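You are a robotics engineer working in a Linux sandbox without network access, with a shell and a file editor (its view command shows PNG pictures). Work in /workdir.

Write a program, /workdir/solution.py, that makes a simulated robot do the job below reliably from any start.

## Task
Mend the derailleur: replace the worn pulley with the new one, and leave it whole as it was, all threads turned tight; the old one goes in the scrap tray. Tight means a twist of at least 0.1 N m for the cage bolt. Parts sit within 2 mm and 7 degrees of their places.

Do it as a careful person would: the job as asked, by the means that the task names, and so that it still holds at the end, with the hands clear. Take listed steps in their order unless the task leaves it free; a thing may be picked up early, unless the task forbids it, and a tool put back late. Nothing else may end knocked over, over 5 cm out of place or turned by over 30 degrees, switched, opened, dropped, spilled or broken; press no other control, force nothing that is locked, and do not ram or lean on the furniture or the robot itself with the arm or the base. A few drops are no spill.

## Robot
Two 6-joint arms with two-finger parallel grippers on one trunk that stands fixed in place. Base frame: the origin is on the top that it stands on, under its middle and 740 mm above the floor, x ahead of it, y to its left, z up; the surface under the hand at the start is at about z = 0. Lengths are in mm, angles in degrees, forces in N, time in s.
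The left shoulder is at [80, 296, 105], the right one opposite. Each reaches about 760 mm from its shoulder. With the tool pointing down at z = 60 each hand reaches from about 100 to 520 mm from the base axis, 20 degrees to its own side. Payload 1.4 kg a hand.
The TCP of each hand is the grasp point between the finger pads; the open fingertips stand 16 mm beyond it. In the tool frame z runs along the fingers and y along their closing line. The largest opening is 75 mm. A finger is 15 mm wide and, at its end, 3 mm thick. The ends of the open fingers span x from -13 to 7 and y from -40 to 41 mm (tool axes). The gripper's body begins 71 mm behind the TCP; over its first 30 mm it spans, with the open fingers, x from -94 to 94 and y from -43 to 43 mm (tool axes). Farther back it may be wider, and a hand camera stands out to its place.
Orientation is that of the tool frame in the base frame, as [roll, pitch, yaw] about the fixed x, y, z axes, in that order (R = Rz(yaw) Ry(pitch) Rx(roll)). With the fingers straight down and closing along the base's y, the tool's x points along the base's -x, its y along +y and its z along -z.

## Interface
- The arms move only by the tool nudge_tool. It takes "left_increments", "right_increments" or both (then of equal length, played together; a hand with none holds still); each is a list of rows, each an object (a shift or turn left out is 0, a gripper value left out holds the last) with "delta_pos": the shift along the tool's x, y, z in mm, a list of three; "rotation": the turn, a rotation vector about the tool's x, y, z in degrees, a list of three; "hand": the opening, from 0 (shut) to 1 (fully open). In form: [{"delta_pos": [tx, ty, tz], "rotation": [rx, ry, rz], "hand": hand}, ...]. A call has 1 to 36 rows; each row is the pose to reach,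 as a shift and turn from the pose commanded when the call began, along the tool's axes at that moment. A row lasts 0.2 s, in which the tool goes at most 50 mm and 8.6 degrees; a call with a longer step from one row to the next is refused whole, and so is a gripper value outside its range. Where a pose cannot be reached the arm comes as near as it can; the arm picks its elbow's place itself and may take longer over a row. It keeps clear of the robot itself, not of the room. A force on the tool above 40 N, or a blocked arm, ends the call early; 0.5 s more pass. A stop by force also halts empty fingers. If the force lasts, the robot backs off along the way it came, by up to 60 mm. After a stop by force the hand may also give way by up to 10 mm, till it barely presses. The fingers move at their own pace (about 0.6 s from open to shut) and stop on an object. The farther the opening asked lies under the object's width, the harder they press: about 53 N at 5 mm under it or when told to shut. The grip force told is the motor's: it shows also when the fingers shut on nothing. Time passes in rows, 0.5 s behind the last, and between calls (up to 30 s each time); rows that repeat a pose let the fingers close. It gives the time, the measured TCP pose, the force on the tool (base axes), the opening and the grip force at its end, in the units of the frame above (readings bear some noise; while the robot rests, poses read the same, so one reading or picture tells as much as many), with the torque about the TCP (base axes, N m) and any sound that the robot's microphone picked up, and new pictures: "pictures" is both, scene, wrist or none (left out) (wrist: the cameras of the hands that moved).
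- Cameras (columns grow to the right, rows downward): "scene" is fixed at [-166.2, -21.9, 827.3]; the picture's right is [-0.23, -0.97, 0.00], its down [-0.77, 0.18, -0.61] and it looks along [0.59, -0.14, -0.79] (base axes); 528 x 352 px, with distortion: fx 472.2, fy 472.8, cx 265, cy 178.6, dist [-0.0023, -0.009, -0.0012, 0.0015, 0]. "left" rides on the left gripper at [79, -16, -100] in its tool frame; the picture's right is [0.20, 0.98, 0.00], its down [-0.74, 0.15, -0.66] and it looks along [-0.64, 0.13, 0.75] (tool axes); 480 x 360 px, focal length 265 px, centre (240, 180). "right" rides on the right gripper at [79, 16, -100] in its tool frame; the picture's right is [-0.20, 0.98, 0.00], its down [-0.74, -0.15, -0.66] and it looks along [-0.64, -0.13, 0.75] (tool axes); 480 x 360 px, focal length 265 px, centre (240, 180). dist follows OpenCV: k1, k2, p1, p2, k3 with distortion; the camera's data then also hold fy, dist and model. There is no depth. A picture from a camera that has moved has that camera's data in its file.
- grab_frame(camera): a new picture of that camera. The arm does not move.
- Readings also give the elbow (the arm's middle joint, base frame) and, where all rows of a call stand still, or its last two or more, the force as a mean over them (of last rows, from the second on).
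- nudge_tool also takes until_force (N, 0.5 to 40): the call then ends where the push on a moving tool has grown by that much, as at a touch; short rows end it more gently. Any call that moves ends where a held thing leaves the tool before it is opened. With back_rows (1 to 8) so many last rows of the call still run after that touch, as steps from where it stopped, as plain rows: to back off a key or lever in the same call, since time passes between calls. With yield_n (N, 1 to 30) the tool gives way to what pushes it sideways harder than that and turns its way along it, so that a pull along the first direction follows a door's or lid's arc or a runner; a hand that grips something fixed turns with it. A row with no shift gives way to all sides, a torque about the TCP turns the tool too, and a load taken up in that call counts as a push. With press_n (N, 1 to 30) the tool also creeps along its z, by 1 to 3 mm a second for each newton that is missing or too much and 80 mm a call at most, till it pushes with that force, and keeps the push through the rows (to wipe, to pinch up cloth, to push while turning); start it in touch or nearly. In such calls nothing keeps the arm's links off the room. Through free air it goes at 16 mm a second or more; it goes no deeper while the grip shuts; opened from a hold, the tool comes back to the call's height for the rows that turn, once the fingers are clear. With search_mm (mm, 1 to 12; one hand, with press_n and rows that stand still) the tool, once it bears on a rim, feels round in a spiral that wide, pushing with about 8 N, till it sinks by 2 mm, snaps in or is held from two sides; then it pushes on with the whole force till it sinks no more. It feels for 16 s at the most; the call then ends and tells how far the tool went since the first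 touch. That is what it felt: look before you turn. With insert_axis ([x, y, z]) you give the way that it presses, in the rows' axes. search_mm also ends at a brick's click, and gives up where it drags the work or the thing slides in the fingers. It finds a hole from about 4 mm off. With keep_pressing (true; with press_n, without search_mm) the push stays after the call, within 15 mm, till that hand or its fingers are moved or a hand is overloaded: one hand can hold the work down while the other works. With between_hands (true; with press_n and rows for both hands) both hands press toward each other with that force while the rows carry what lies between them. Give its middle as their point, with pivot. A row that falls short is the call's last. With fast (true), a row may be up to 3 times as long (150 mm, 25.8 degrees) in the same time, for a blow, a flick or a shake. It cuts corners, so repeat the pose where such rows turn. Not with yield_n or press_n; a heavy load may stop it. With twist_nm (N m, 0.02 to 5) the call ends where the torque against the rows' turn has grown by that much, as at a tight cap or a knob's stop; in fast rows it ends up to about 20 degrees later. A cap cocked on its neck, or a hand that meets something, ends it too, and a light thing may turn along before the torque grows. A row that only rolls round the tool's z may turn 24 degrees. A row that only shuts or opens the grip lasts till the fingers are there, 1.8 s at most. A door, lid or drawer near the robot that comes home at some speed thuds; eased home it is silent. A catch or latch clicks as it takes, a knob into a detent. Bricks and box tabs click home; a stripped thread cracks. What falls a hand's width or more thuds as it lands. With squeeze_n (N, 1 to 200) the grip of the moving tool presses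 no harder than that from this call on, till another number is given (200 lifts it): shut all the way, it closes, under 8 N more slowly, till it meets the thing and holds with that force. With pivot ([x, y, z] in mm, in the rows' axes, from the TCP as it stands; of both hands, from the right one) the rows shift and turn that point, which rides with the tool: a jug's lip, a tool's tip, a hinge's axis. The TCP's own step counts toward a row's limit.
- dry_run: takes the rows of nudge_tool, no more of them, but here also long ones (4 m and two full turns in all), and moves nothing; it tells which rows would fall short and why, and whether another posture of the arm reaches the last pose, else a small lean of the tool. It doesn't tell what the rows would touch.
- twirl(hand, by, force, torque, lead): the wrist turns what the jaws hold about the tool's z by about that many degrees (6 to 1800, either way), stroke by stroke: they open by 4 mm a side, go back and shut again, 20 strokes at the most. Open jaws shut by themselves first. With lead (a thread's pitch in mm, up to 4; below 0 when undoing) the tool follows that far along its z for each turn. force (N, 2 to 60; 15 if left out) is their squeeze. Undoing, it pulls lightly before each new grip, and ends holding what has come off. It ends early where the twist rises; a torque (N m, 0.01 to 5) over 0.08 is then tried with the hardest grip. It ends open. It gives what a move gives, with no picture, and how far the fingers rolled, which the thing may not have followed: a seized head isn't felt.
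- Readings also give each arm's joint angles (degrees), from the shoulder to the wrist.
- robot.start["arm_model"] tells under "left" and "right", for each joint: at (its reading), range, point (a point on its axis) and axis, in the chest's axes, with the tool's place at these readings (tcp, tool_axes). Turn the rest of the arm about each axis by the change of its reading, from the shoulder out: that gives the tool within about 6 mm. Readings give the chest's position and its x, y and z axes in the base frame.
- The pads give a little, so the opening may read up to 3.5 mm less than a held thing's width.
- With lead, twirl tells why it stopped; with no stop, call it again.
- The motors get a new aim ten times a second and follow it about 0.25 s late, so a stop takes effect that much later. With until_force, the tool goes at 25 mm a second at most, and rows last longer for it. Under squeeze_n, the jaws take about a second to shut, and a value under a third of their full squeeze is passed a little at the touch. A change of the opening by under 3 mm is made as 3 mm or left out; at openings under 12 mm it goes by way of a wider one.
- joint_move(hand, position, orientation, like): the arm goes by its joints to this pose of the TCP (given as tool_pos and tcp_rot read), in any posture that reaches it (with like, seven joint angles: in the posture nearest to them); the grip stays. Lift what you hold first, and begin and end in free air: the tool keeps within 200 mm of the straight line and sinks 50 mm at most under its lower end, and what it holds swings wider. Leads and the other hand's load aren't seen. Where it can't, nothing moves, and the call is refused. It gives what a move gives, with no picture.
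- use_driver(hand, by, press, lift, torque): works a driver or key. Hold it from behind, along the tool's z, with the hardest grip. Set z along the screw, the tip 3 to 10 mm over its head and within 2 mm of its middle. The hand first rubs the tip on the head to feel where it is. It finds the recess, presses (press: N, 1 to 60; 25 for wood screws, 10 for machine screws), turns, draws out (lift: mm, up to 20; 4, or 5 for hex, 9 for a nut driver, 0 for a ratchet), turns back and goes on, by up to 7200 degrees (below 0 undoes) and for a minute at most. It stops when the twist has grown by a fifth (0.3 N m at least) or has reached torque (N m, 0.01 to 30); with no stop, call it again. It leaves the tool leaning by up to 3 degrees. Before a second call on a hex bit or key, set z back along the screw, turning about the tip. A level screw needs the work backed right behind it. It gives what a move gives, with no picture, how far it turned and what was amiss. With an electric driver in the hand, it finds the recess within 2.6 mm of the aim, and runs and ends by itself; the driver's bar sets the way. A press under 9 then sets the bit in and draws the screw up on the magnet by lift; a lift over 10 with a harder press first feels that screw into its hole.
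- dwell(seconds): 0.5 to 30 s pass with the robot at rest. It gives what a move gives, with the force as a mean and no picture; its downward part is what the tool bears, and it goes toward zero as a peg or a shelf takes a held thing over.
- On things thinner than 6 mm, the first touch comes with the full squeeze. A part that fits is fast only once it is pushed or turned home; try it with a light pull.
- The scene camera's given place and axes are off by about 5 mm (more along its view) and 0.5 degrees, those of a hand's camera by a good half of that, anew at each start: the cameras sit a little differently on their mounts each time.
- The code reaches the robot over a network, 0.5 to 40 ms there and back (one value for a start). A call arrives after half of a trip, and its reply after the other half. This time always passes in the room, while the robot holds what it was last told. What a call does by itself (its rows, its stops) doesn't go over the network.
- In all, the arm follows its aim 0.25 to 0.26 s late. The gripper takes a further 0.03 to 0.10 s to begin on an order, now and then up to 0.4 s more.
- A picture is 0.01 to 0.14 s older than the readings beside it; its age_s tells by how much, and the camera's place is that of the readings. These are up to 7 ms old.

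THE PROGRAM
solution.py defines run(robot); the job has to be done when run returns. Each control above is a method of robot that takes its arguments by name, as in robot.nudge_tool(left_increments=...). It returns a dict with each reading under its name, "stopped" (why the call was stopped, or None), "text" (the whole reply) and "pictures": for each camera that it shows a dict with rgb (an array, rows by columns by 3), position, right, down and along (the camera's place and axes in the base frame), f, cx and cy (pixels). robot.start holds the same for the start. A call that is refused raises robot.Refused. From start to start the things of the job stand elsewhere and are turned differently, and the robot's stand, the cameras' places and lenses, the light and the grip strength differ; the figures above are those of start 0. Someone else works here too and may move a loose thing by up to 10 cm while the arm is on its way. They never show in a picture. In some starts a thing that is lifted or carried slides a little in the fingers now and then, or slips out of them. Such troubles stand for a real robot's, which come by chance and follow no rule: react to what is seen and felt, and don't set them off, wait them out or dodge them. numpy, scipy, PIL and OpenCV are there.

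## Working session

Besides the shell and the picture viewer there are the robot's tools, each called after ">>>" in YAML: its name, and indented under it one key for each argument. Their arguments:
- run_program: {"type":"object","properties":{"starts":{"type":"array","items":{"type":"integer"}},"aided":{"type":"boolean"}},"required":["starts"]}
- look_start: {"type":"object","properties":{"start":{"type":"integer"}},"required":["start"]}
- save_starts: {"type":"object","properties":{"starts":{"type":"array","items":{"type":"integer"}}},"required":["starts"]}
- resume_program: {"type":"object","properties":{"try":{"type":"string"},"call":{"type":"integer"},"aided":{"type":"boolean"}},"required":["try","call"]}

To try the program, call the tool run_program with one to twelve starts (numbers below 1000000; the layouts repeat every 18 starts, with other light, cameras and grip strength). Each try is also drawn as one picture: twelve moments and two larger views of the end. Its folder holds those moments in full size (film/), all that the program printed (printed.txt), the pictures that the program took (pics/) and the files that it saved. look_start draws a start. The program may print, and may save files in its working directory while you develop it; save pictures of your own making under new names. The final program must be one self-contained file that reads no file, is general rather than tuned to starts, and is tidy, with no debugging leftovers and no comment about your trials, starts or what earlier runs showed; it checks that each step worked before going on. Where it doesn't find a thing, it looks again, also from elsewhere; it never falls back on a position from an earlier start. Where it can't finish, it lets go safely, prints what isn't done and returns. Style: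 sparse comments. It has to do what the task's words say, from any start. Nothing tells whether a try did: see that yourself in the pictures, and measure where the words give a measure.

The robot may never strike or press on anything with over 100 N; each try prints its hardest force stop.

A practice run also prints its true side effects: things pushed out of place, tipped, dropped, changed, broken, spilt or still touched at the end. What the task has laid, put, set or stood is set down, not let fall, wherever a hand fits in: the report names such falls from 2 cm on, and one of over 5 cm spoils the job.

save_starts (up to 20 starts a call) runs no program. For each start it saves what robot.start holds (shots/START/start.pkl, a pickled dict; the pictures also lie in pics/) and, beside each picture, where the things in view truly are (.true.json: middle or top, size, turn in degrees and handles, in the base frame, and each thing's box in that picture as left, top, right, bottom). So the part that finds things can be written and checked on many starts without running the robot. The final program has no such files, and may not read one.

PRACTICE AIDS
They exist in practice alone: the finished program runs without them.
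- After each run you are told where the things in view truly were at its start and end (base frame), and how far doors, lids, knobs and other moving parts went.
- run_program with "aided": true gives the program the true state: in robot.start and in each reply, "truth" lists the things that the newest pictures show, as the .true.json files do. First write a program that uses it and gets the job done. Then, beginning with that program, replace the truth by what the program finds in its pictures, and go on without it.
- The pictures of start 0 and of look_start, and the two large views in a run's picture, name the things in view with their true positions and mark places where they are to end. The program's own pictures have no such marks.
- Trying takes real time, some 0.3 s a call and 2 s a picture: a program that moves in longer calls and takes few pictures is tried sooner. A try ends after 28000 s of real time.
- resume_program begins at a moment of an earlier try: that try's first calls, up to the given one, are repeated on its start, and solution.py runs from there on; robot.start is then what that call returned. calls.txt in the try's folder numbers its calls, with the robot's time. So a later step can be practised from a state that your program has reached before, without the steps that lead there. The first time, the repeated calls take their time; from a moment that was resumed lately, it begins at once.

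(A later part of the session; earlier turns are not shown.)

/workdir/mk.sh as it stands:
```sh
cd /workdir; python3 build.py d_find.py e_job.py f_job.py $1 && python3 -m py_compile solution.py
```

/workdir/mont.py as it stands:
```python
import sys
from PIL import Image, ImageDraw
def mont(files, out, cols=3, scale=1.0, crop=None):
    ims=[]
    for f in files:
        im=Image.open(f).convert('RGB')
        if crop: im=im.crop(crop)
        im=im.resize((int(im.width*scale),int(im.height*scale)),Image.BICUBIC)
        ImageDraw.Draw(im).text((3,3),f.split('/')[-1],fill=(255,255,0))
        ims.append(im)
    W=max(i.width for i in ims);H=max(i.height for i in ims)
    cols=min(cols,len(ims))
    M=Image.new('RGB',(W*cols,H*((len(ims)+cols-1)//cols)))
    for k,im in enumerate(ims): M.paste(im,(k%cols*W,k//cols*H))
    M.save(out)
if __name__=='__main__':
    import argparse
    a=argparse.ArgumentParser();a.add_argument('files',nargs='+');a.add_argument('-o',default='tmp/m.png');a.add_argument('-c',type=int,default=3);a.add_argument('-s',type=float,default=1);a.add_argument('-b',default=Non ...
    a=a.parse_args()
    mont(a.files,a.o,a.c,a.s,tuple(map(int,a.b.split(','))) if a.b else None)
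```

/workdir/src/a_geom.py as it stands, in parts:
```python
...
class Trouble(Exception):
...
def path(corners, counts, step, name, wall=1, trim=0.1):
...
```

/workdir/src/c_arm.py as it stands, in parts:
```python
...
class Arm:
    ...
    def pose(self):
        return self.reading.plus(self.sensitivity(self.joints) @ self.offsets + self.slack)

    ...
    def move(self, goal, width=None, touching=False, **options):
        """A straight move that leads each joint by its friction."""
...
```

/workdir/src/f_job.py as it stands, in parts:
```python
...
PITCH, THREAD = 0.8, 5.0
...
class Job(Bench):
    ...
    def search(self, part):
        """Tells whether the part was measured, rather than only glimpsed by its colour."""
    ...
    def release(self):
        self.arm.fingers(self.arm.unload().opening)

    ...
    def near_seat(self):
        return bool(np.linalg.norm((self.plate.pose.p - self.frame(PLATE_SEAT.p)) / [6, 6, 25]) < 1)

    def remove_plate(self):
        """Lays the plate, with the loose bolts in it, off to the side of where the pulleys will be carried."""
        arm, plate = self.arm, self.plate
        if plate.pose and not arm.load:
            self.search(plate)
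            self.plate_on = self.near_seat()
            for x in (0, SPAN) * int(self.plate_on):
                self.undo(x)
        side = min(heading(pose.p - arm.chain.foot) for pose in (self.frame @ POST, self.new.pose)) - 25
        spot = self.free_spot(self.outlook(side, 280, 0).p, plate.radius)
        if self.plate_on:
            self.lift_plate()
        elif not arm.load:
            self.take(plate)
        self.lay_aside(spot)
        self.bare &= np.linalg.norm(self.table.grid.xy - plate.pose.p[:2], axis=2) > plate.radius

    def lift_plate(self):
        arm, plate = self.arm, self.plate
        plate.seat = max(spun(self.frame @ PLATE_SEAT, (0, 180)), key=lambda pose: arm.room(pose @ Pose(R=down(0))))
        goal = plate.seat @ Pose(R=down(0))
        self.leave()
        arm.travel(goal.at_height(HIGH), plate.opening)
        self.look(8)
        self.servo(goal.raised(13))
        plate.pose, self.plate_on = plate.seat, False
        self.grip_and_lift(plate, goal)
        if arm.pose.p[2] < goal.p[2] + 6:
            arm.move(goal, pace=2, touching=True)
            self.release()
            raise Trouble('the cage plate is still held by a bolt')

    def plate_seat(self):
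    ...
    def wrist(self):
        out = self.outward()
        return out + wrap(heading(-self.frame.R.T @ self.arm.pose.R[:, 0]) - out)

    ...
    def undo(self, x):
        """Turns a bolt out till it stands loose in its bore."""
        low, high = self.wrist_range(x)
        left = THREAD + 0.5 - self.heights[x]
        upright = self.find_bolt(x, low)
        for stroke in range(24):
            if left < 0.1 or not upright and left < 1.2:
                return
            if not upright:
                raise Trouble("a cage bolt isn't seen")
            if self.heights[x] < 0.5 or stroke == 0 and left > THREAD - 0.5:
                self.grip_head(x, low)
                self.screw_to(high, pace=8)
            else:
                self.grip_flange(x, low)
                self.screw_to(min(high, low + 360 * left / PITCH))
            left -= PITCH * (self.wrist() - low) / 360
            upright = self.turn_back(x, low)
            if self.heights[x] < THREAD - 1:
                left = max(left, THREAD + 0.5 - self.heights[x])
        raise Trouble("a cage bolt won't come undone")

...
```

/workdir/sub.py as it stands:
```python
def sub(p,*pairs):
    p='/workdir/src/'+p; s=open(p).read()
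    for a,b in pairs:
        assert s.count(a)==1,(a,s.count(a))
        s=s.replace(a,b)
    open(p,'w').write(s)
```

>>> resume_program:
  try: "062_start105"
  call: 132
  aided: true

```text
start 105: the program ran to its end; ended at 159 s after 1 calls; force stops 0; side effects: none; picture: runs/068_start105/film.png
truly, at the start (base frame, mm): guide pulley middle [377.0, -238.0, 67.0], turned -45.0 degrees; new pulley middle [618.0, -342.0, 17.0], turned 154.0 degrees; cage plate middle [402.0, -263.0, 80.0], turned -45.0 degrees; cage bolt middle [376.0, -238.0, 75.0], turned -45.0 degrees; cage bolt middle [427.0, -288.0, 75.0], turned -45.0 degrees; worn pulley middle [427.0, -289.0, 67.0], turned -45.0 degrees; scrap tray top [260.0, -65.0, 4.0], turned -45.0 degrees; derailleur parts board middle [629.0, -331.0, 26.0], turned -41.0 degrees; scrap tray middle [260.0, -65.0, 13.0], turned -45.0 degrees; hex driver middle [709.0, -347.0, 84.0], turned -41.0 degrees; derailleur leaflet middle [600.0, 29.0, 133.0], turned -52.0 degrees
truly, at the end (base frame, mm): guide pulley middle [377.0, -238.0, 67.0], turned -45.0 degrees; cage plate middle [402.0, -263.0, 80.0], turned -45.0 degrees; cage bolt middle [376.0, -238.0, 79.0], turned -154.0 degrees; cage bolt middle [427.0, -288.0, 75.0], turned -45.0 degrees; worn pulley middle [427.0, -289.0, 67.0], turned -45.0 degrees; scrap tray top [260.0, -65.0, 4.0], turned -45.0 degrees; scrap tray middle [260.0, -65.0, 13.0], turned -45.0 degrees; derailleur parts board middle [629.0, -331.0, 26.0], turned -41.0 degrees; derailleur leaflet middle [600.0, 29.0, 133.0], turned -52.0 degrees; hex driver middle [709.0, -347.0, 84.0], turned -41.0 degrees
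{'right_tool_pos': [382.6, -242.8, 101.8], 'right_tcp_rot': [-179.0, 2.6, 75.5], 'right_contact_force': [1.5, -0.7, 0.5], 'right_wrist_torque': [0.0, 0.03, 0.06], 'right_width': 21.1, 'right_finger_force': 0.1, 'right_joint angles': [3.8, 10.5, 0.0, 98.0, 73.3, 92.1, 108.4]}
{'name': 'cage plate', 'centre': [402.0, -263.0, 80.0], 'size': [103.0, 31.0, 14.0], 'yaw': -45.0, 'tilt': 0, 'foot_top_z': [73.0, 87.0]}
{'name': 'cage bolt', 'centre': [376.0, -238.0, 79.0], 'size': [14.0, 14.0, 13.0], 'yaw': -154.0, 'tilt': 0, 'foot_top_z': [73.0, 86.0]}
{'name': 'cage bolt', 'centre': [427.0, -288.0, 75.0], 'size': [14.0, 14.0, 13.0], 'yaw': -45.0, 'tilt': 0, 'foot_top_z': [68.0, 81.0]}
```

>>> resume_program:
  try: "062_start105"
  call: 140
  aided: true

```text
start 105: the program ran to its end; ended at 170 s after 1 calls; force stops 0; side effects: none; picture: runs/069_start105/film.png
truly, at the start (base frame, mm): guide pulley middle [377.0, -238.0, 67.0], turned -45.0 degrees; new pulley middle [618.0, -342.0, 17.0], turned 154.0 degrees; cage plate middle [402.0, -263.0, 80.0], turned -45.0 degrees; cage bolt middle [376.0, -238.0, 75.0], turned -45.0 degrees; cage bolt middle [427.0, -288.0, 75.0], turned -45.0 degrees; worn pulley middle [427.0, -289.0, 67.0], turned -45.0 degrees; scrap tray top [260.0, -65.0, 4.0], turned -45.0 degrees; derailleur parts board middle [629.0, -331.0, 26.0], turned -41.0 degrees; scrap tray middle [260.0, -65.0, 13.0], turned -45.0 degrees; hex driver middle [709.0, -347.0, 84.0], turned -41.0 degrees; derailleur leaflet middle [600.0, 29.0, 133.0], turned -52.0 degrees
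truly, at the end (base frame, mm): guide pulley middle [377.0, -238.0, 67.0], turned -45.0 degrees; cage plate middle [402.0, -263.0, 80.0], turned -45.0 degrees; cage bolt middle [376.0, -237.0, 79.0], turned 79.0 degrees; cage bolt middle [427.0, -288.0, 75.0], turned -45.0 degrees; worn pulley middle [427.0, -289.0, 67.0], turned -45.0 degrees; scrap tray top [260.0, -65.0, 4.0], turned -45.0 degrees; scrap tray middle [260.0, -65.0, 13.0], turned -45.0 degrees; derailleur parts board middle [629.0, -331.0, 26.0], turned -41.0 degrees; derailleur leaflet middle [600.0, 29.0, 133.0], turned -52.0 degrees; hex driver middle [709.0, -347.0, 84.0], turned -41.0 degrees
{'right_tool_pos': [382.8, -241.5, 104.4], 'right_tcp_rot': [-179.2, 2.2, 75.3], 'right_contact_force': [0.7, -0.5, 0.0], 'right_wrist_torque': [0.0, 0.04, 0.03], 'right_width': 21.2, 'right_finger_force': 0.1, 'right_joint angles': [3.9, 10.2, 0.0, 97.8, 73.6, 91.9, 108.7]}
{'name': 'cage plate', 'centre': [402.0, -263.0, 80.0], 'size': [103.0, 31.0, 14.0], 'yaw': -45.0, 'tilt': 0, 'foot_top_z': [73.0, 87.0]}
{'name': 'cage bolt', 'centre': [376.0, -237.0, 79.0], 'size': [14.0, 14.0, 13.0], 'yaw': 79.0, 'tilt': 0, 'foot_top_z': [73.0, 86.0]}
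{'name': 'cage bolt', 'centre': [427.0, -288.0, 75.0], 'size': [14.0, 14.0, 13.0], 'yaw': -45.0, 'tilt': 0, 'foot_top_z': [68.0, 81.0]}
```

>>> resume_program:
  try: "062_start105"
  call: 150
  aided: true

```text
start 105: the program ran to its end; ended at 180 s after 1 calls; force stops 0; side effects: none; picture: runs/070_start105/film.png
truly, at the start (base frame, mm): guide pulley middle [377.0, -238.0, 67.0], turned -45.0 degrees; new pulley middle [618.0, -342.0, 17.0], turned 154.0 degrees; cage plate middle [402.0, -263.0, 80.0], turned -45.0 degrees; cage bolt middle [376.0, -238.0, 75.0], turned -45.0 degrees; cage bolt middle [427.0, -288.0, 75.0], turned -45.0 degrees; worn pulley middle [427.0, -289.0, 67.0], turned -45.0 degrees; scrap tray top [260.0, -65.0, 4.0], turned -45.0 degrees; derailleur parts board middle [629.0, -331.0, 26.0], turned -41.0 degrees; scrap tray middle [260.0, -65.0, 13.0], turned -45.0 degrees; hex driver middle [709.0, -347.0, 84.0], turned -41.0 degrees; derailleur leaflet middle [600.0, 29.0, 133.0], turned -52.0 degrees
truly, at the end (base frame, mm): guide pulley middle [377.0, -238.0, 67.0], turned -45.0 degrees; cage plate middle [402.0, -263.0, 80.0], turned -45.0 degrees; cage bolt middle [376.0, -238.0, 79.0], turned 55.0 degrees; cage bolt middle [427.0, -288.0, 75.0], turned -45.0 degrees; worn pulley middle [427.0, -289.0, 67.0], turned -45.0 degrees; scrap tray top [260.0, -65.0, 4.0], turned -45.0 degrees; scrap tray middle [260.0, -65.0, 13.0], turned -45.0 degrees; derailleur parts board middle [629.0, -331.0, 26.0], turned -41.0 degrees; derailleur leaflet middle [600.0, 29.0, 133.0], turned -52.0 degrees; hex driver middle [709.0, -347.0, 84.0], turned -41.0 degrees
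{'right_tool_pos': [382.5, -242.1, 100.3], 'right_tcp_rot': [-178.1, 2.4, 75.6], 'right_contact_force': [0.6, -0.6, 0.2], 'right_wrist_torque': [0.0, 0.04, 0.06], 'right_width': 20.9, 'right_finger_force': 0.1, 'right_joint angles': [3.7, 11.2, 0.0, 97.5, 73.9, 91.7, 108.2]}
{'name': 'cage plate', 'centre': [402.0, -263.0, 80.0], 'size': [103.0, 31.0, 14.0], 'yaw': -45.0, 'tilt': 0, 'foot_top_z': [73.0, 87.0]}
{'name': 'cage bolt', 'centre': [376.0, -238.0, 79.0], 'size': [14.0, 14.0, 13.0], 'yaw': 55.0, 'tilt': 0, 'foot_top_z': [73.0, 86.0]}
{'name': 'cage bolt', 'centre': [427.0, -288.0, 75.0], 'size': [14.0, 14.0, 13.0], 'yaw': -45.0, 'tilt': 0, 'foot_top_z': [68.0, 81.0]}
```

>>> resume_program:
  try: "062_start105"
  call: 144
  aided: true

```text
start 105: the program ran to its end; ended at 174 s after 1 calls; force stops 0; side effects: mech bolt is still touched; picture: runs/071_start105/film.png
truly, at the start (base frame, mm): guide pulley middle [377.0, -238.0, 67.0], turned -45.0 degrees; new pulley middle [618.0, -342.0, 17.0], turned 154.0 degrees; cage plate middle [402.0, -263.0, 80.0], turned -45.0 degrees; cage bolt middle [376.0, -238.0, 75.0], turned -45.0 degrees; cage bolt middle [427.0, -288.0, 75.0], turned -45.0 degrees; worn pulley middle [427.0, -289.0, 67.0], turned -45.0 degrees; scrap tray top [260.0, -65.0, 4.0], turned -45.0 degrees; derailleur parts board middle [629.0, -331.0, 26.0], turned -41.0 degrees; scrap tray middle [260.0, -65.0, 13.0], turned -45.0 degrees; hex driver middle [709.0, -347.0, 84.0], turned -41.0 degrees; derailleur leaflet middle [600.0, 29.0, 133.0], turned -52.0 degrees
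truly, at the end (base frame, mm): guide pulley middle [377.0, -238.0, 67.0], turned -45.0 degrees; cage plate middle [402.0, -263.0, 80.0], turned -45.0 degrees; cage bolt middle [376.0, -238.0, 79.0], turned 65.0 degrees; cage bolt middle [427.0, -288.0, 75.0], turned -45.0 degrees; worn pulley middle [427.0, -289.0, 67.0], turned -45.0 degrees; scrap tray top [260.0, -65.0, 4.0], turned -45.0 degrees; scrap tray middle [260.0, -65.0, 13.0], turned -45.0 degrees; derailleur parts board middle [629.0, -331.0, 26.0], turned -41.0 degrees; derailleur leaflet middle [600.0, 29.0, 133.0], turned -52.0 degrees; hex driver middle [709.0, -347.0, 84.0], turned -41.0 degrees
{'right_tool_pos': [380.3, -243.5, 93.8], 'right_tcp_rot': [-178.1, 2.0, 75.0], 'right_contact_force': [-1.1, -0.1, 0.1], 'right_mean force': [-0.31, -0.01, 0.18], 'right_wrist_torque': [-0.03, 0.04, 0.03], 'right_width': 12.1, 'right_finger_force': 26.2, 'right_joint angles': [3.3, 10.7, 0.0, 99.7, 72.1, 91.3, 108.3], "right joints allow a turn about the tool's z of": [0.0, -240.0]}
{'name': 'cage plate', 'centre': [402.0, -263.0, 80.0], 'size': [103.0, 31.0, 14.0], 'yaw': -45.0, 'tilt': 0, 'foot_top_z': [73.0, 87.0]}
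{'name': 'cage bolt', 'centre': [376.0, -238.0, 79.0], 'size': [14.0, 14.0, 13.0], 'yaw': 65.0, 'tilt': 0, 'foot_top_z': [73.0, 86.0]}
{'name': 'cage bolt', 'centre': [427.0, -288.0, 75.0], 'size': [14.0, 14.0, 13.0], 'yaw': -45.0, 'tilt': 0, 'foot_top_z': [68.0, 81.0]}
```

>>> resume_program:
  try: "062_start105"
  call: 146
  aided: true

```text
start 105: the program ran to its end; ended at 176 s after 1 calls; force stops 0; side effects: none; picture: runs/072_start105/film.png
truly, at the start (base frame, mm): guide pulley middle [377.0, -238.0, 67.0], turned -45.0 degrees; new pulley middle [618.0, -342.0, 17.0], turned 154.0 degrees; cage plate middle [402.0, -263.0, 80.0], turned -45.0 degrees; cage bolt middle [376.0, -238.0, 75.0], turned -45.0 degrees; cage bolt middle [427.0, -288.0, 75.0], turned -45.0 degrees; worn pulley middle [427.0, -289.0, 67.0], turned -45.0 degrees; scrap tray top [260.0, -65.0, 4.0], turned -45.0 degrees; derailleur parts board middle [629.0, -331.0, 26.0], turned -41.0 degrees; scrap tray middle [260.0, -65.0, 13.0], turned -45.0 degrees; hex driver middle [709.0, -347.0, 84.0], turned -41.0 degrees; derailleur leaflet middle [600.0, 29.0, 133.0], turned -52.0 degrees
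truly, at the end (base frame, mm): guide pulley middle [377.0, -238.0, 67.0], turned -45.0 degrees; new pulley middle [618.0, -342.0, 17.0], turned 154.0 degrees; cage plate middle [402.0, -263.0, 80.0], turned -45.0 degrees; cage bolt middle [427.0, -288.0, 75.0], turned -45.0 degrees; worn pulley middle [427.0, -289.0, 67.0], turned -45.0 degrees; scrap tray top [260.0, -65.0, 4.0], turned -45.0 degrees; scrap tray middle [260.0, -65.0, 13.0], turned -45.0 degrees; derailleur parts board middle [629.0, -331.0, 26.0], turned -41.0 degrees; derailleur leaflet middle [600.0, 29.0, 133.0], turned -52.0 degrees
{'right_tool_pos': [363.6, -241.7, 98.0], 'right_tcp_rot': [-179.7, -5.3, -166.9], 'right_contact_force': [-0.7, -0.2, 1.9], 'right_wrist_torque': [-0.03, -0.02, -0.02], 'right_width': 0.9, 'right_finger_force': 0.0, 'right_joint angles': [11.4, 23.0, 0.0, 84.1, 78.1, 90.4, -1.7], "right joints allow a turn about the tool's z of": [120.0, -120.0]}
{'name': 'cage plate', 'centre': [402.0, -263.0, 80.0], 'size': [103.0, 31.0, 14.0], 'yaw': -45.0, 'tilt': 0, 'foot_top_z': [73.0, 87.0]}
{'name': 'cage bolt', 'centre': [427.0, -288.0, 75.0], 'size': [14.0, 14.0, 13.0], 'yaw': -45.0, 'tilt': 0, 'foot_top_z': [68.0, 81.0]}
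```

>>> resume_program:
  try: "062_start105"
  call: 147
  aided: true

```text
start 105: the program ran to its end; ended at 178 s after 1 calls; force stops 0; side effects: none; picture: runs/073_start105/film.png
truly, at the start (base frame, mm): guide pulley middle [377.0, -238.0, 67.0], turned -45.0 degrees; new pulley middle [618.0, -342.0, 17.0], turned 154.0 degrees; cage plate middle [402.0, -263.0, 80.0], turned -45.0 degrees; cage bolt middle [376.0, -238.0, 75.0], turned -45.0 degrees; cage bolt middle [427.0, -288.0, 75.0], turned -45.0 degrees; worn pulley middle [427.0, -289.0, 67.0], turned -45.0 degrees; scrap tray top [260.0, -65.0, 4.0], turned -45.0 degrees; derailleur parts board middle [629.0, -331.0, 26.0], turned -41.0 degrees; scrap tray middle [260.0, -65.0, 13.0], turned -45.0 degrees; hex driver middle [709.0, -347.0, 84.0], turned -41.0 degrees; derailleur leaflet middle [600.0, 29.0, 133.0], turned -52.0 degrees
truly, at the end (base frame, mm): guide pulley middle [377.0, -238.0, 67.0], turned -45.0 degrees; new pulley middle [618.0, -342.0, 17.0], turned 154.0 degrees; cage plate middle [402.0, -263.0, 80.0], turned -45.0 degrees; cage bolt middle [376.0, -238.0, 79.0], turned 55.0 degrees; cage bolt middle [427.0, -288.0, 75.0], turned -45.0 degrees; worn pulley middle [427.0, -289.0, 67.0], turned -45.0 degrees; scrap tray top [260.0, -65.0, 4.0], turned -45.0 degrees; scrap tray middle [260.0, -65.0, 13.0], turned -45.0 degrees; derailleur parts board middle [629.0, -331.0, 26.0], turned -41.0 degrees; derailleur leaflet middle [600.0, 29.0, 133.0], turned -52.0 degrees
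{'right_tool_pos': [361.8, -242.2, 98.6], 'right_tcp_rot': [-179.8, -5.7, -167.0], 'right_contact_force': [-0.5, -0.4, 0.2], 'right_mean force': [0.26, -0.16, 0.29], 'right_wrist_torque': [0.0, 0.06, 0.03], 'right_width': 20.9, 'right_finger_force': 0.1, 'right_joint angles': [11.3, 23.0, 0.0, 84.1, 78.6, 90.4, -1.7], "right joints allow a turn about the tool's z of": [120.0, -120.0]}
{'name': 'cage plate', 'centre': [402.0, -263.0, 80.0], 'size': [103.0, 31.0, 14.0], 'yaw': -45.0, 'tilt': 0, 'foot_top_z': [73.0, 87.0]}
{'name': 'cage bolt', 'centre': [376.0, -238.0, 79.0], 'size': [14.0, 14.0, 13.0], 'yaw': 55.0, 'tilt': 0, 'foot_top_z': [73.0, 86.0]}
{'name': 'cage bolt', 'centre': [427.0, -288.0, 75.0], 'size': [14.0, 14.0, 13.0], 'yaw': -45.0, 'tilt': 0, 'foot_top_z': [68.0, 81.0]}
```

```bash
cd /workdir; ls runs/061_start96/pics/*_right.png | sort -V | xargs -n1 basename | sed 's/_right.png//' | tr '\n' ' '; echo; ls runs/062_start103/pics/*_right.png | sort -V | xargs -n1 basename | sed 's/_right.png//' | tr '\n' ' '; a=$(ls runs/061_start96/pics/*_right.png | sort -V | sed -n 50,67p); b=$(ls runs/062_start103/pics/*_right.png | sort -V | sed -n 50,67p); python3 mont.py $a $b -c 6 -s 0.62 -b 0,0,480,300 -o tmp/m.png
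```

```text
000 003 004 006 009 011 013 016 018 020 023 025 027 029 032 034 037 042 065 076 087 097 107 117 130 140 150 160 170 173 182 205 216 226 235 245 254 263 272 280 290 298 302 304 312 318 331 334 340 348 352 361 365 369 374 380 383 388 394 399 405 409 417 421 426 432 435 441 445 452 458 486 490 494 501 505 510 520 531 540 549 560 569 578 581 584 594 606 615 624 633 641 650 653 660 688 708 740 743 747 785 804 826 854 
000 003 004 006 009 011 013 016 018 020 023 025 027 029 032 034 037 041 063 079 089 098 108 118 128 137 148 160 171 175 180 209 218 228 237 246 256 267 277 287 297 306 309 311 320 328 341 345 351 359 363 372 376 379 385 390 395 403 410 413 415 430 434 437 442 447 454 459 464 467 501 509 513 519 523 530 538 547 556 564 572 583 593 596 601 613 622 632 643 652 660 669 672 680 715 736 781 784 787 818 840 866 905 
```

View /workdir/tmp/m.png

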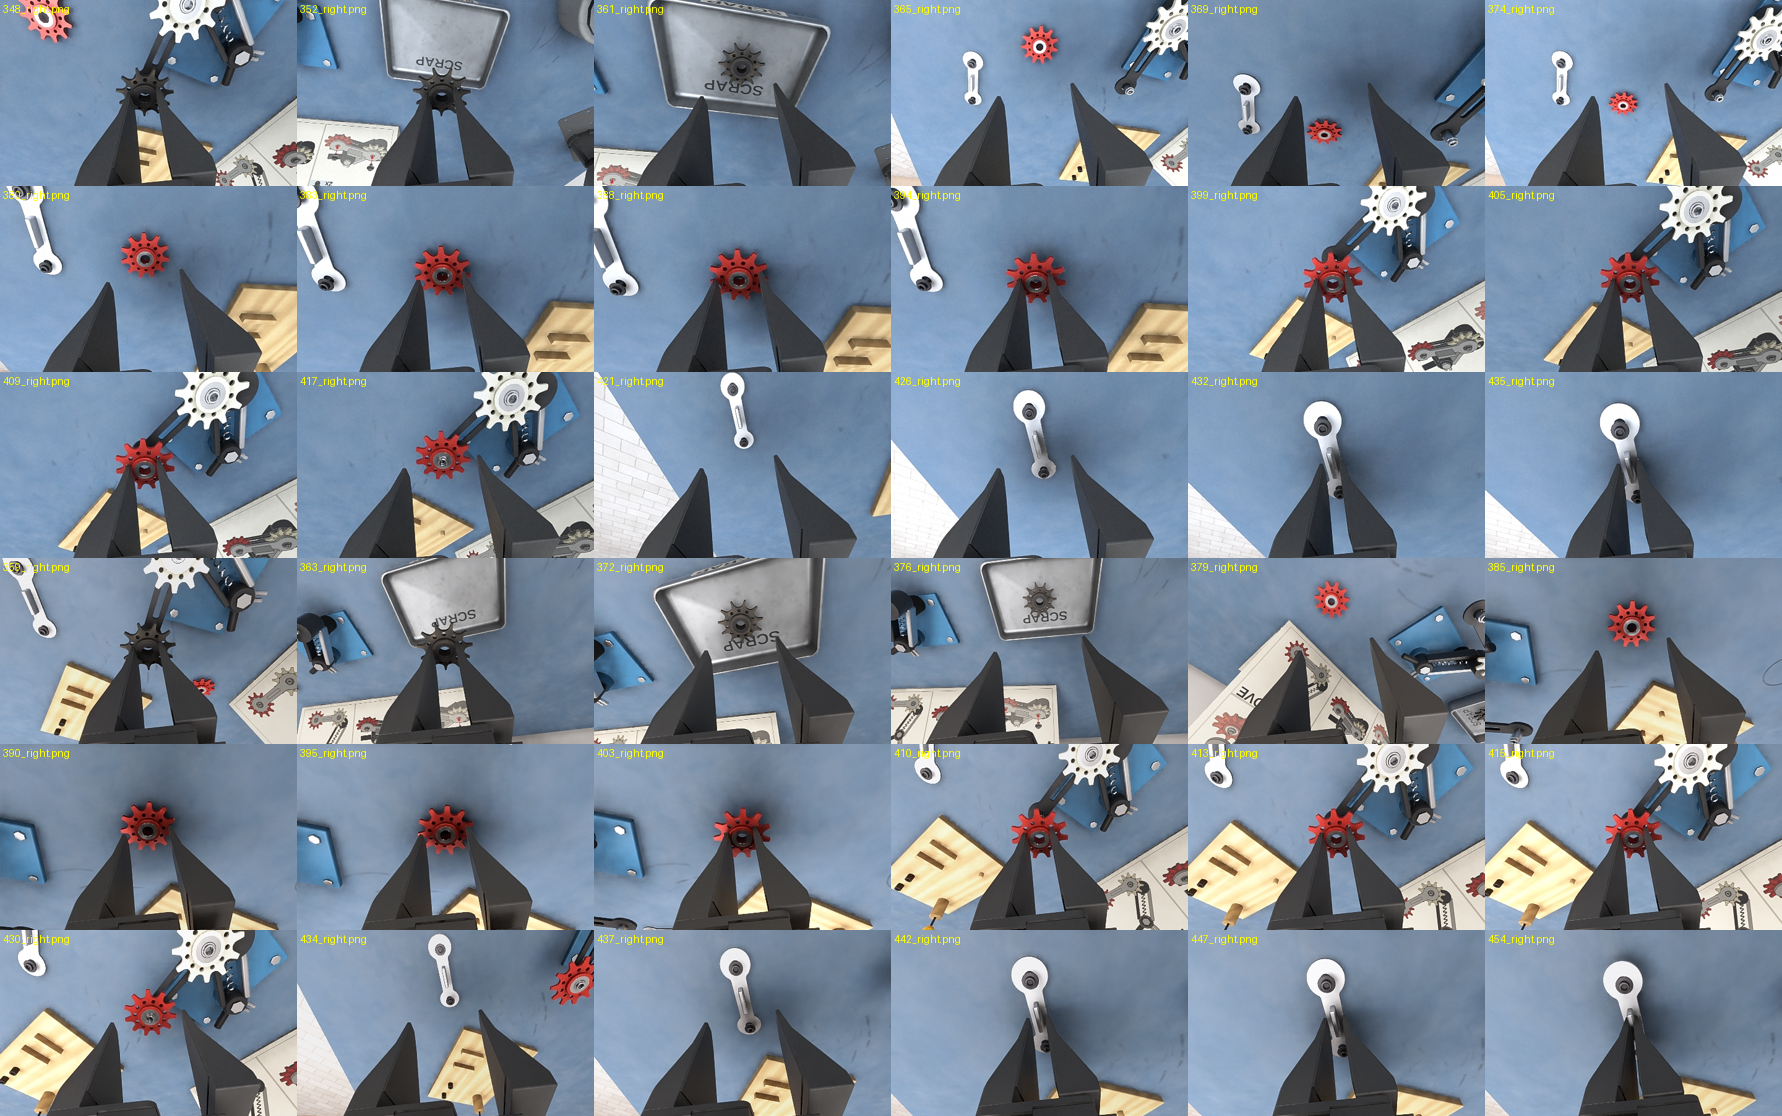

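```bash
cd /workdir; cat > tmp/ed.py <<'E'
import sys; sys.path.insert(0,'/workdir')
from sub import sub
sub('f_job.py',
("""        if plate.pose and not arm.load:
            self.search(plate)
            self.plate_on = self.near_seat()
            for x in (0, SPAN) * int(self.plate_on):
                self.undo(x)
""","""        if not (self.plate_on or arm.load):
            self.search(plate)
            self.plate_on = self.near_seat()
"""),
("""        if arm.pose.p[2] < goal.p[2] + 6:
            arm.move(goal, pace=2, touching=True)
            self.release()
            raise Trouble('the cage plate is still held by a bolt')
""","""        if arm.pose.p[2] < goal.p[2] + 2 * THREAD:
            arm.move(goal, pace=2, touching=True)
            self.release()
            self.plate_on = True
            for x in (0, SPAN):
                self.undo(x)
            raise Trouble('the cage plate was still held by a bolt')
"""),
("""            left -= PITCH * (self.wrist() - low) / 360
""","""            if self.arm.width > 4:
                left -= PITCH * (self.wrist() - low) / 360
"""))
E
python3 tmp/ed.py
cat > config.py <<'E'
last=3
def short(job,g,x,by):
    T=g['THREAD']; g['THREAD']=T-by
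    try: job.undo(x)
    finally: g['THREAD']=T
def pick(job): return int(job.arm.robot.start['pictures']['right']['rgb'].astype(int).sum())%3
def s1(job,g): short(job,g,0,0.65*(pick(job)!=1)); g['print']('case',pick(job))
def s2(job,g): short(job,g,g['SPAN'],0.65*(pick(job)!=0))
instead={1:s1,2:s2}
E
sh mk.sh z_dev.py
```

```text
(no output)
```

>>> run_program:
  starts: [1,2,4,7,11,15]
  aided: true

```text
start 1: the program ran to its end; ended at 396 s after 324 calls; force stops 0; side effects: none; picture: runs/074_start1/film.png
truly, at the start (base frame, mm): guide pulley middle [341.0, -203.0, 67.0], turned -45.0 degrees; new pulley middle [360.0, -281.0, 5.0], turned -11.0 degrees; cage plate middle [366.0, -228.0, 80.0], turned -45.0 degrees; cage bolt middle [341.0, -202.0, 75.0], turned -45.0 degrees; cage bolt middle [392.0, -253.0, 75.0], turned -45.0 degrees; worn pulley middle [392.0, -254.0, 67.0], turned -45.0 degrees; scrap tray top [225.0, -30.0, 4.0], turned -45.0 degrees; derailleur parts board middle [564.0, -419.0, 26.0], turned -66.0 degrees; hex driver middle [629.0, -467.0, 84.0], turned -66.0 degrees; scrap tray middle [225.0, -30.0, 13.0], turned -45.0 degrees; derailleur leaflet middle [567.0, 33.0, 133.0], turned -36.0 degrees
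truly, at the end (base frame, mm): guide pulley middle [341.0, -203.0, 67.0], turned -45.0 degrees; new pulley middle [360.0, -281.0, 5.0], turned -11.0 degrees; cage plate middle [325.0, -407.0, 7.0], turned -30.0 degrees; cage bolt middle [295.0, -389.0, 7.0], turned -107.0 degrees; cage bolt middle [358.0, -425.0, 7.0], turned -38.0 degrees; worn pulley middle [392.0, -254.0, 67.0], turned -45.0 degrees; scrap tray top [225.0, -30.0, 4.0], turned -45.0 degrees; scrap tray middle [225.0, -30.0, 13.0], turned -45.0 degrees; derailleur parts board middle [564.0, -419.0, 26.0], turned -66.0 degrees; derailleur leaflet middle [567.0, 33.0, 133.0], turned -36.0 degrees; hex driver middle [629.0, -467.0, 84.0], turned -66.0 degrees
case 0
Setback: the cage plate was still held by a bolt.
ran through

start 2: the program ran to its end; ended at 341 s after 267 calls; force stops 0; side effects: none; picture: runs/074_start2/film.png
truly, at the start (base frame, mm): guide pulley middle [270.0, -273.0, 67.0], turned -45.0 degrees; new pulley middle [421.0, -321.0, 13.0], turned 100.0 degrees; cage plate middle [296.0, -298.0, 80.0], turned -45.0 degrees; cage bolt middle [270.0, -273.0, 75.0], turned -45.0 degrees; cage bolt middle [321.0, -324.0, 75.0], turned -45.0 degrees; worn pulley middle [321.0, -324.0, 67.0], turned -45.0 degrees; scrap tray top [154.0, -100.0, 4.0], turned -45.0 degrees; derailleur parts board middle [523.0, -426.0, 26.0], turned -15.0 degrees; hex driver middle [601.0, -406.0, 84.0], turned -15.0 degrees; derailleur leaflet middle [568.0, -86.0, 133.0], turned -48.0 degrees; scrap tray middle [154.0, -100.0, 13.0], turned -45.0 degrees
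truly, at the end (base frame, mm): new pulley middle [421.0, -321.0, 13.0], turned 100.0 degrees; cage plate middle [309.0, -444.0, 7.0], turned -30.0 degrees; cage bolt middle [278.0, -426.0, 7.0], turned -26.0 degrees; cage bolt middle [341.0, -461.0, 7.0], turned 17.0 degrees; scrap tray top [154.0, -100.0, 4.0], turned -45.0 degrees; derailleur parts board middle [523.0, -426.0, 26.0], turned -15.0 degrees; hex driver middle [601.0, -406.0, 84.0], turned -15.0 degrees; scrap tray middle [154.0, -100.0, 13.0], turned -45.0 degrees; derailleur leaflet middle [568.0, -86.0, 133.0], turned -48.0 degrees
case 2
ran through

start 4: the program ran to its end; ended at 385 s after 296 calls; force stops 0; side effects: none; picture: runs/074_start4/film.png
truly, at the start (base frame, mm): guide pulley middle [341.0, -203.0, 67.0], turned -45.0 degrees; new pulley middle [604.0, -416.0, 17.0], turned -34.0 degrees; cage plate middle [366.0, -228.0, 80.0], turned -45.0 degrees; cage bolt middle [392.0, -253.0, 75.0], turned -45.0 degrees; worn pulley middle [392.0, -254.0, 67.0], turned -45.0 degrees; scrap tray top [225.0, -30.0, 4.0], turned -45.0 degrees; derailleur parts board middle [550.0, -446.0, 26.0], turned -81.0 degrees; hex driver middle [600.0, -509.0, 84.0], turned -81.0 degrees; scrap tray middle [225.0, -30.0, 13.0], turned -45.0 degrees; derailleur leaflet middle [602.0, 13.0, 133.0], turned -39.0 degrees
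truly, at the end (base frame, mm): guide pulley middle [341.0, -203.0, 67.0], turned -45.0 degrees; cage plate middle [284.0, -470.0, 7.0], turned -45.0 degrees; cage bolt middle [259.0, -445.0, 7.0], turned 10.0 degrees; cage bolt middle [310.0, -495.0, 7.0], turned -108.0 degrees; worn pulley middle [392.0, -253.0, 67.0], turned -45.0 degrees; scrap tray top [225.0, -30.0, 4.0], turned -45.0 degrees; scrap tray middle [225.0, -30.0, 13.0], turned -45.0 degrees; derailleur parts board middle [550.0, -446.0, 26.0], turned -81.0 degrees; hex driver middle [600.0, -509.0, 84.0], turned -81.0 degrees; derailleur leaflet middle [602.0, 13.0, 133.0], turned -39.0 degrees
case 0
ran through

start 7: the program ran to its end; ended at 347 s after 273 calls; force stops 0; side effects: none; picture: runs/074_start7/film.png
truly, at the start (base frame, mm): guide pulley middle [341.0, -203.0, 67.0], turned -45.0 degrees; new pulley middle [395.0, -304.0, 5.0], turned -155.0 degrees; cage plate middle [366.0, -228.0, 80.0], turned -45.0 degrees; cage bolt middle [341.0, -202.0, 75.0], turned -45.0 degrees; cage bolt middle [392.0, -253.0, 75.0], turned -45.0 degrees; worn pulley middle [392.0, -254.0, 67.0], turned -45.0 degrees; scrap tray top [225.0, -30.0, 4.0], turned -45.0 degrees; derailleur parts board middle [637.0, -373.0, 26.0], turned -58.0 degrees; hex driver middle [708.0, -412.0, 84.0], turned -58.0 degrees; scrap tray middle [225.0, -30.0, 13.0], turned -45.0 degrees; derailleur leaflet middle [580.0, 29.0, 133.0], turned -39.0 degrees
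truly, at the end (base frame, mm): guide pulley middle [341.0, -203.0, 67.0], turned -45.0 degrees; new pulley middle [395.0, -304.0, 5.0], turned -155.0 degrees; cage plate middle [314.0, -418.0, 7.0], turned -30.0 degrees; cage bolt middle [284.0, -399.0, 7.0], turned -76.0 degrees; cage bolt middle [346.0, -435.0, 7.0], turned -19.0 degrees; worn pulley middle [392.0, -254.0, 67.0], turned -45.0 degrees; scrap tray top [225.0, -30.0, 4.0], turned -45.0 degrees; scrap tray middle [225.0, -30.0, 13.0], turned -45.0 degrees; derailleur leaflet middle [580.0, 29.0, 133.0], turned -39.0 degrees; derailleur parts board middle [637.0, -373.0, 26.0], turned -58.0 degrees
case 1
ran through

start 11: the program ran to its end; ended at 417 s after 340 calls; force stops 0; side effects: none; picture: runs/074_start11/film.png
truly, at the start (base frame, mm): guide pulley middle [377.0, -238.0, 67.0], turned -45.0 degrees; new pulley middle [647.0, -302.0, 5.0], turned -53.0 degrees; cage plate middle [402.0, -263.0, 80.0], turned -45.0 degrees; cage bolt middle [376.0, -238.0, 75.0], turned -45.0 degrees; cage bolt middle [427.0, -288.0, 75.0], turned -45.0 degrees; worn pulley middle [427.0, -289.0, 67.0], turned -45.0 degrees; scrap tray top [260.0, -65.0, 4.0], turned -45.0 degrees; derailleur parts board middle [592.0, -471.0, 26.0], turned -21.0 degrees; scrap tray middle [260.0, -65.0, 13.0], turned -45.0 degrees; hex driver middle [672.0, -459.0, 84.0], turned -21.0 degrees; derailleur leaflet middle [564.0, 9.0, 133.0], turned -51.0 degrees
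truly, at the end (base frame, mm): guide pulley middle [377.0, -238.0, 67.0], turned -45.0 degrees; cage plate middle [311.0, -419.0, 7.0], turned -30.0 degrees; cage bolt middle [281.0, -401.0, 7.0], turned -167.0 degrees; cage bolt middle [344.0, -437.0, 7.0], turned 173.0 degrees; worn pulley middle [427.0, -289.0, 67.0], turned -45.0 degrees; scrap tray top [260.0, -65.0, 4.0], turned -45.0 degrees; scrap tray middle [260.0, -65.0, 13.0], turned -45.0 degrees; derailleur leaflet middle [564.0, 9.0, 133.0], turned -51.0 degrees; derailleur parts board middle [592.0, -471.0, 26.0], turned -21.0 degrees
case 2
Setback: the cage plate was still held by a bolt.
ran through

start 15: the program ran to its end; ended at 438 s after 368 calls; force stops 0; side effects: none; picture: runs/074_start15/film.png
truly, at the start (base frame, mm): guide pulley middle [377.0, -238.0, 67.0], turned -45.0 degrees; new pulley middle [618.0, -342.0, 17.0], turned 154.0 degrees; cage plate middle [402.0, -263.0, 80.0], turned -45.0 degrees; cage bolt middle [376.0, -238.0, 75.0], turned -45.0 degrees; cage bolt middle [427.0, -288.0, 75.0], turned -45.0 degrees; worn pulley middle [427.0, -289.0, 67.0], turned -45.0 degrees; scrap tray top [260.0, -65.0, 4.0], turned -45.0 degrees; derailleur parts board middle [629.0, -331.0, 26.0], turned -41.0 degrees; scrap tray middle [260.0, -65.0, 13.0], turned -45.0 degrees; derailleur leaflet middle [600.0, 29.0, 133.0], turned -52.0 degrees
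truly, at the end (base frame, mm): guide pulley middle [377.0, -238.0, 67.0], turned -45.0 degrees; new pulley middle [618.0, -342.0, 17.0], turned 154.0 degrees; cage plate middle [317.0, -448.0, 7.0], turned -30.0 degrees; cage bolt middle [288.0, -429.0, 7.0], turned 14.0 degrees; cage bolt middle [350.0, -465.0, 7.0], turned -139.0 degrees; worn pulley middle [427.0, -289.0, 67.0], turned -45.0 degrees; scrap tray top [260.0, -65.0, 4.0], turned -45.0 degrees; scrap tray middle [260.0, -65.0, 13.0], turned -45.0 degrees; derailleur leaflet middle [600.0, 29.0, 133.0], turned -52.0 degrees; derailleur parts board middle [629.0, -331.0, 26.0], turned -41.0 degrees
case 2
Setback: the cage plate was still held by a bolt.
ran through
```

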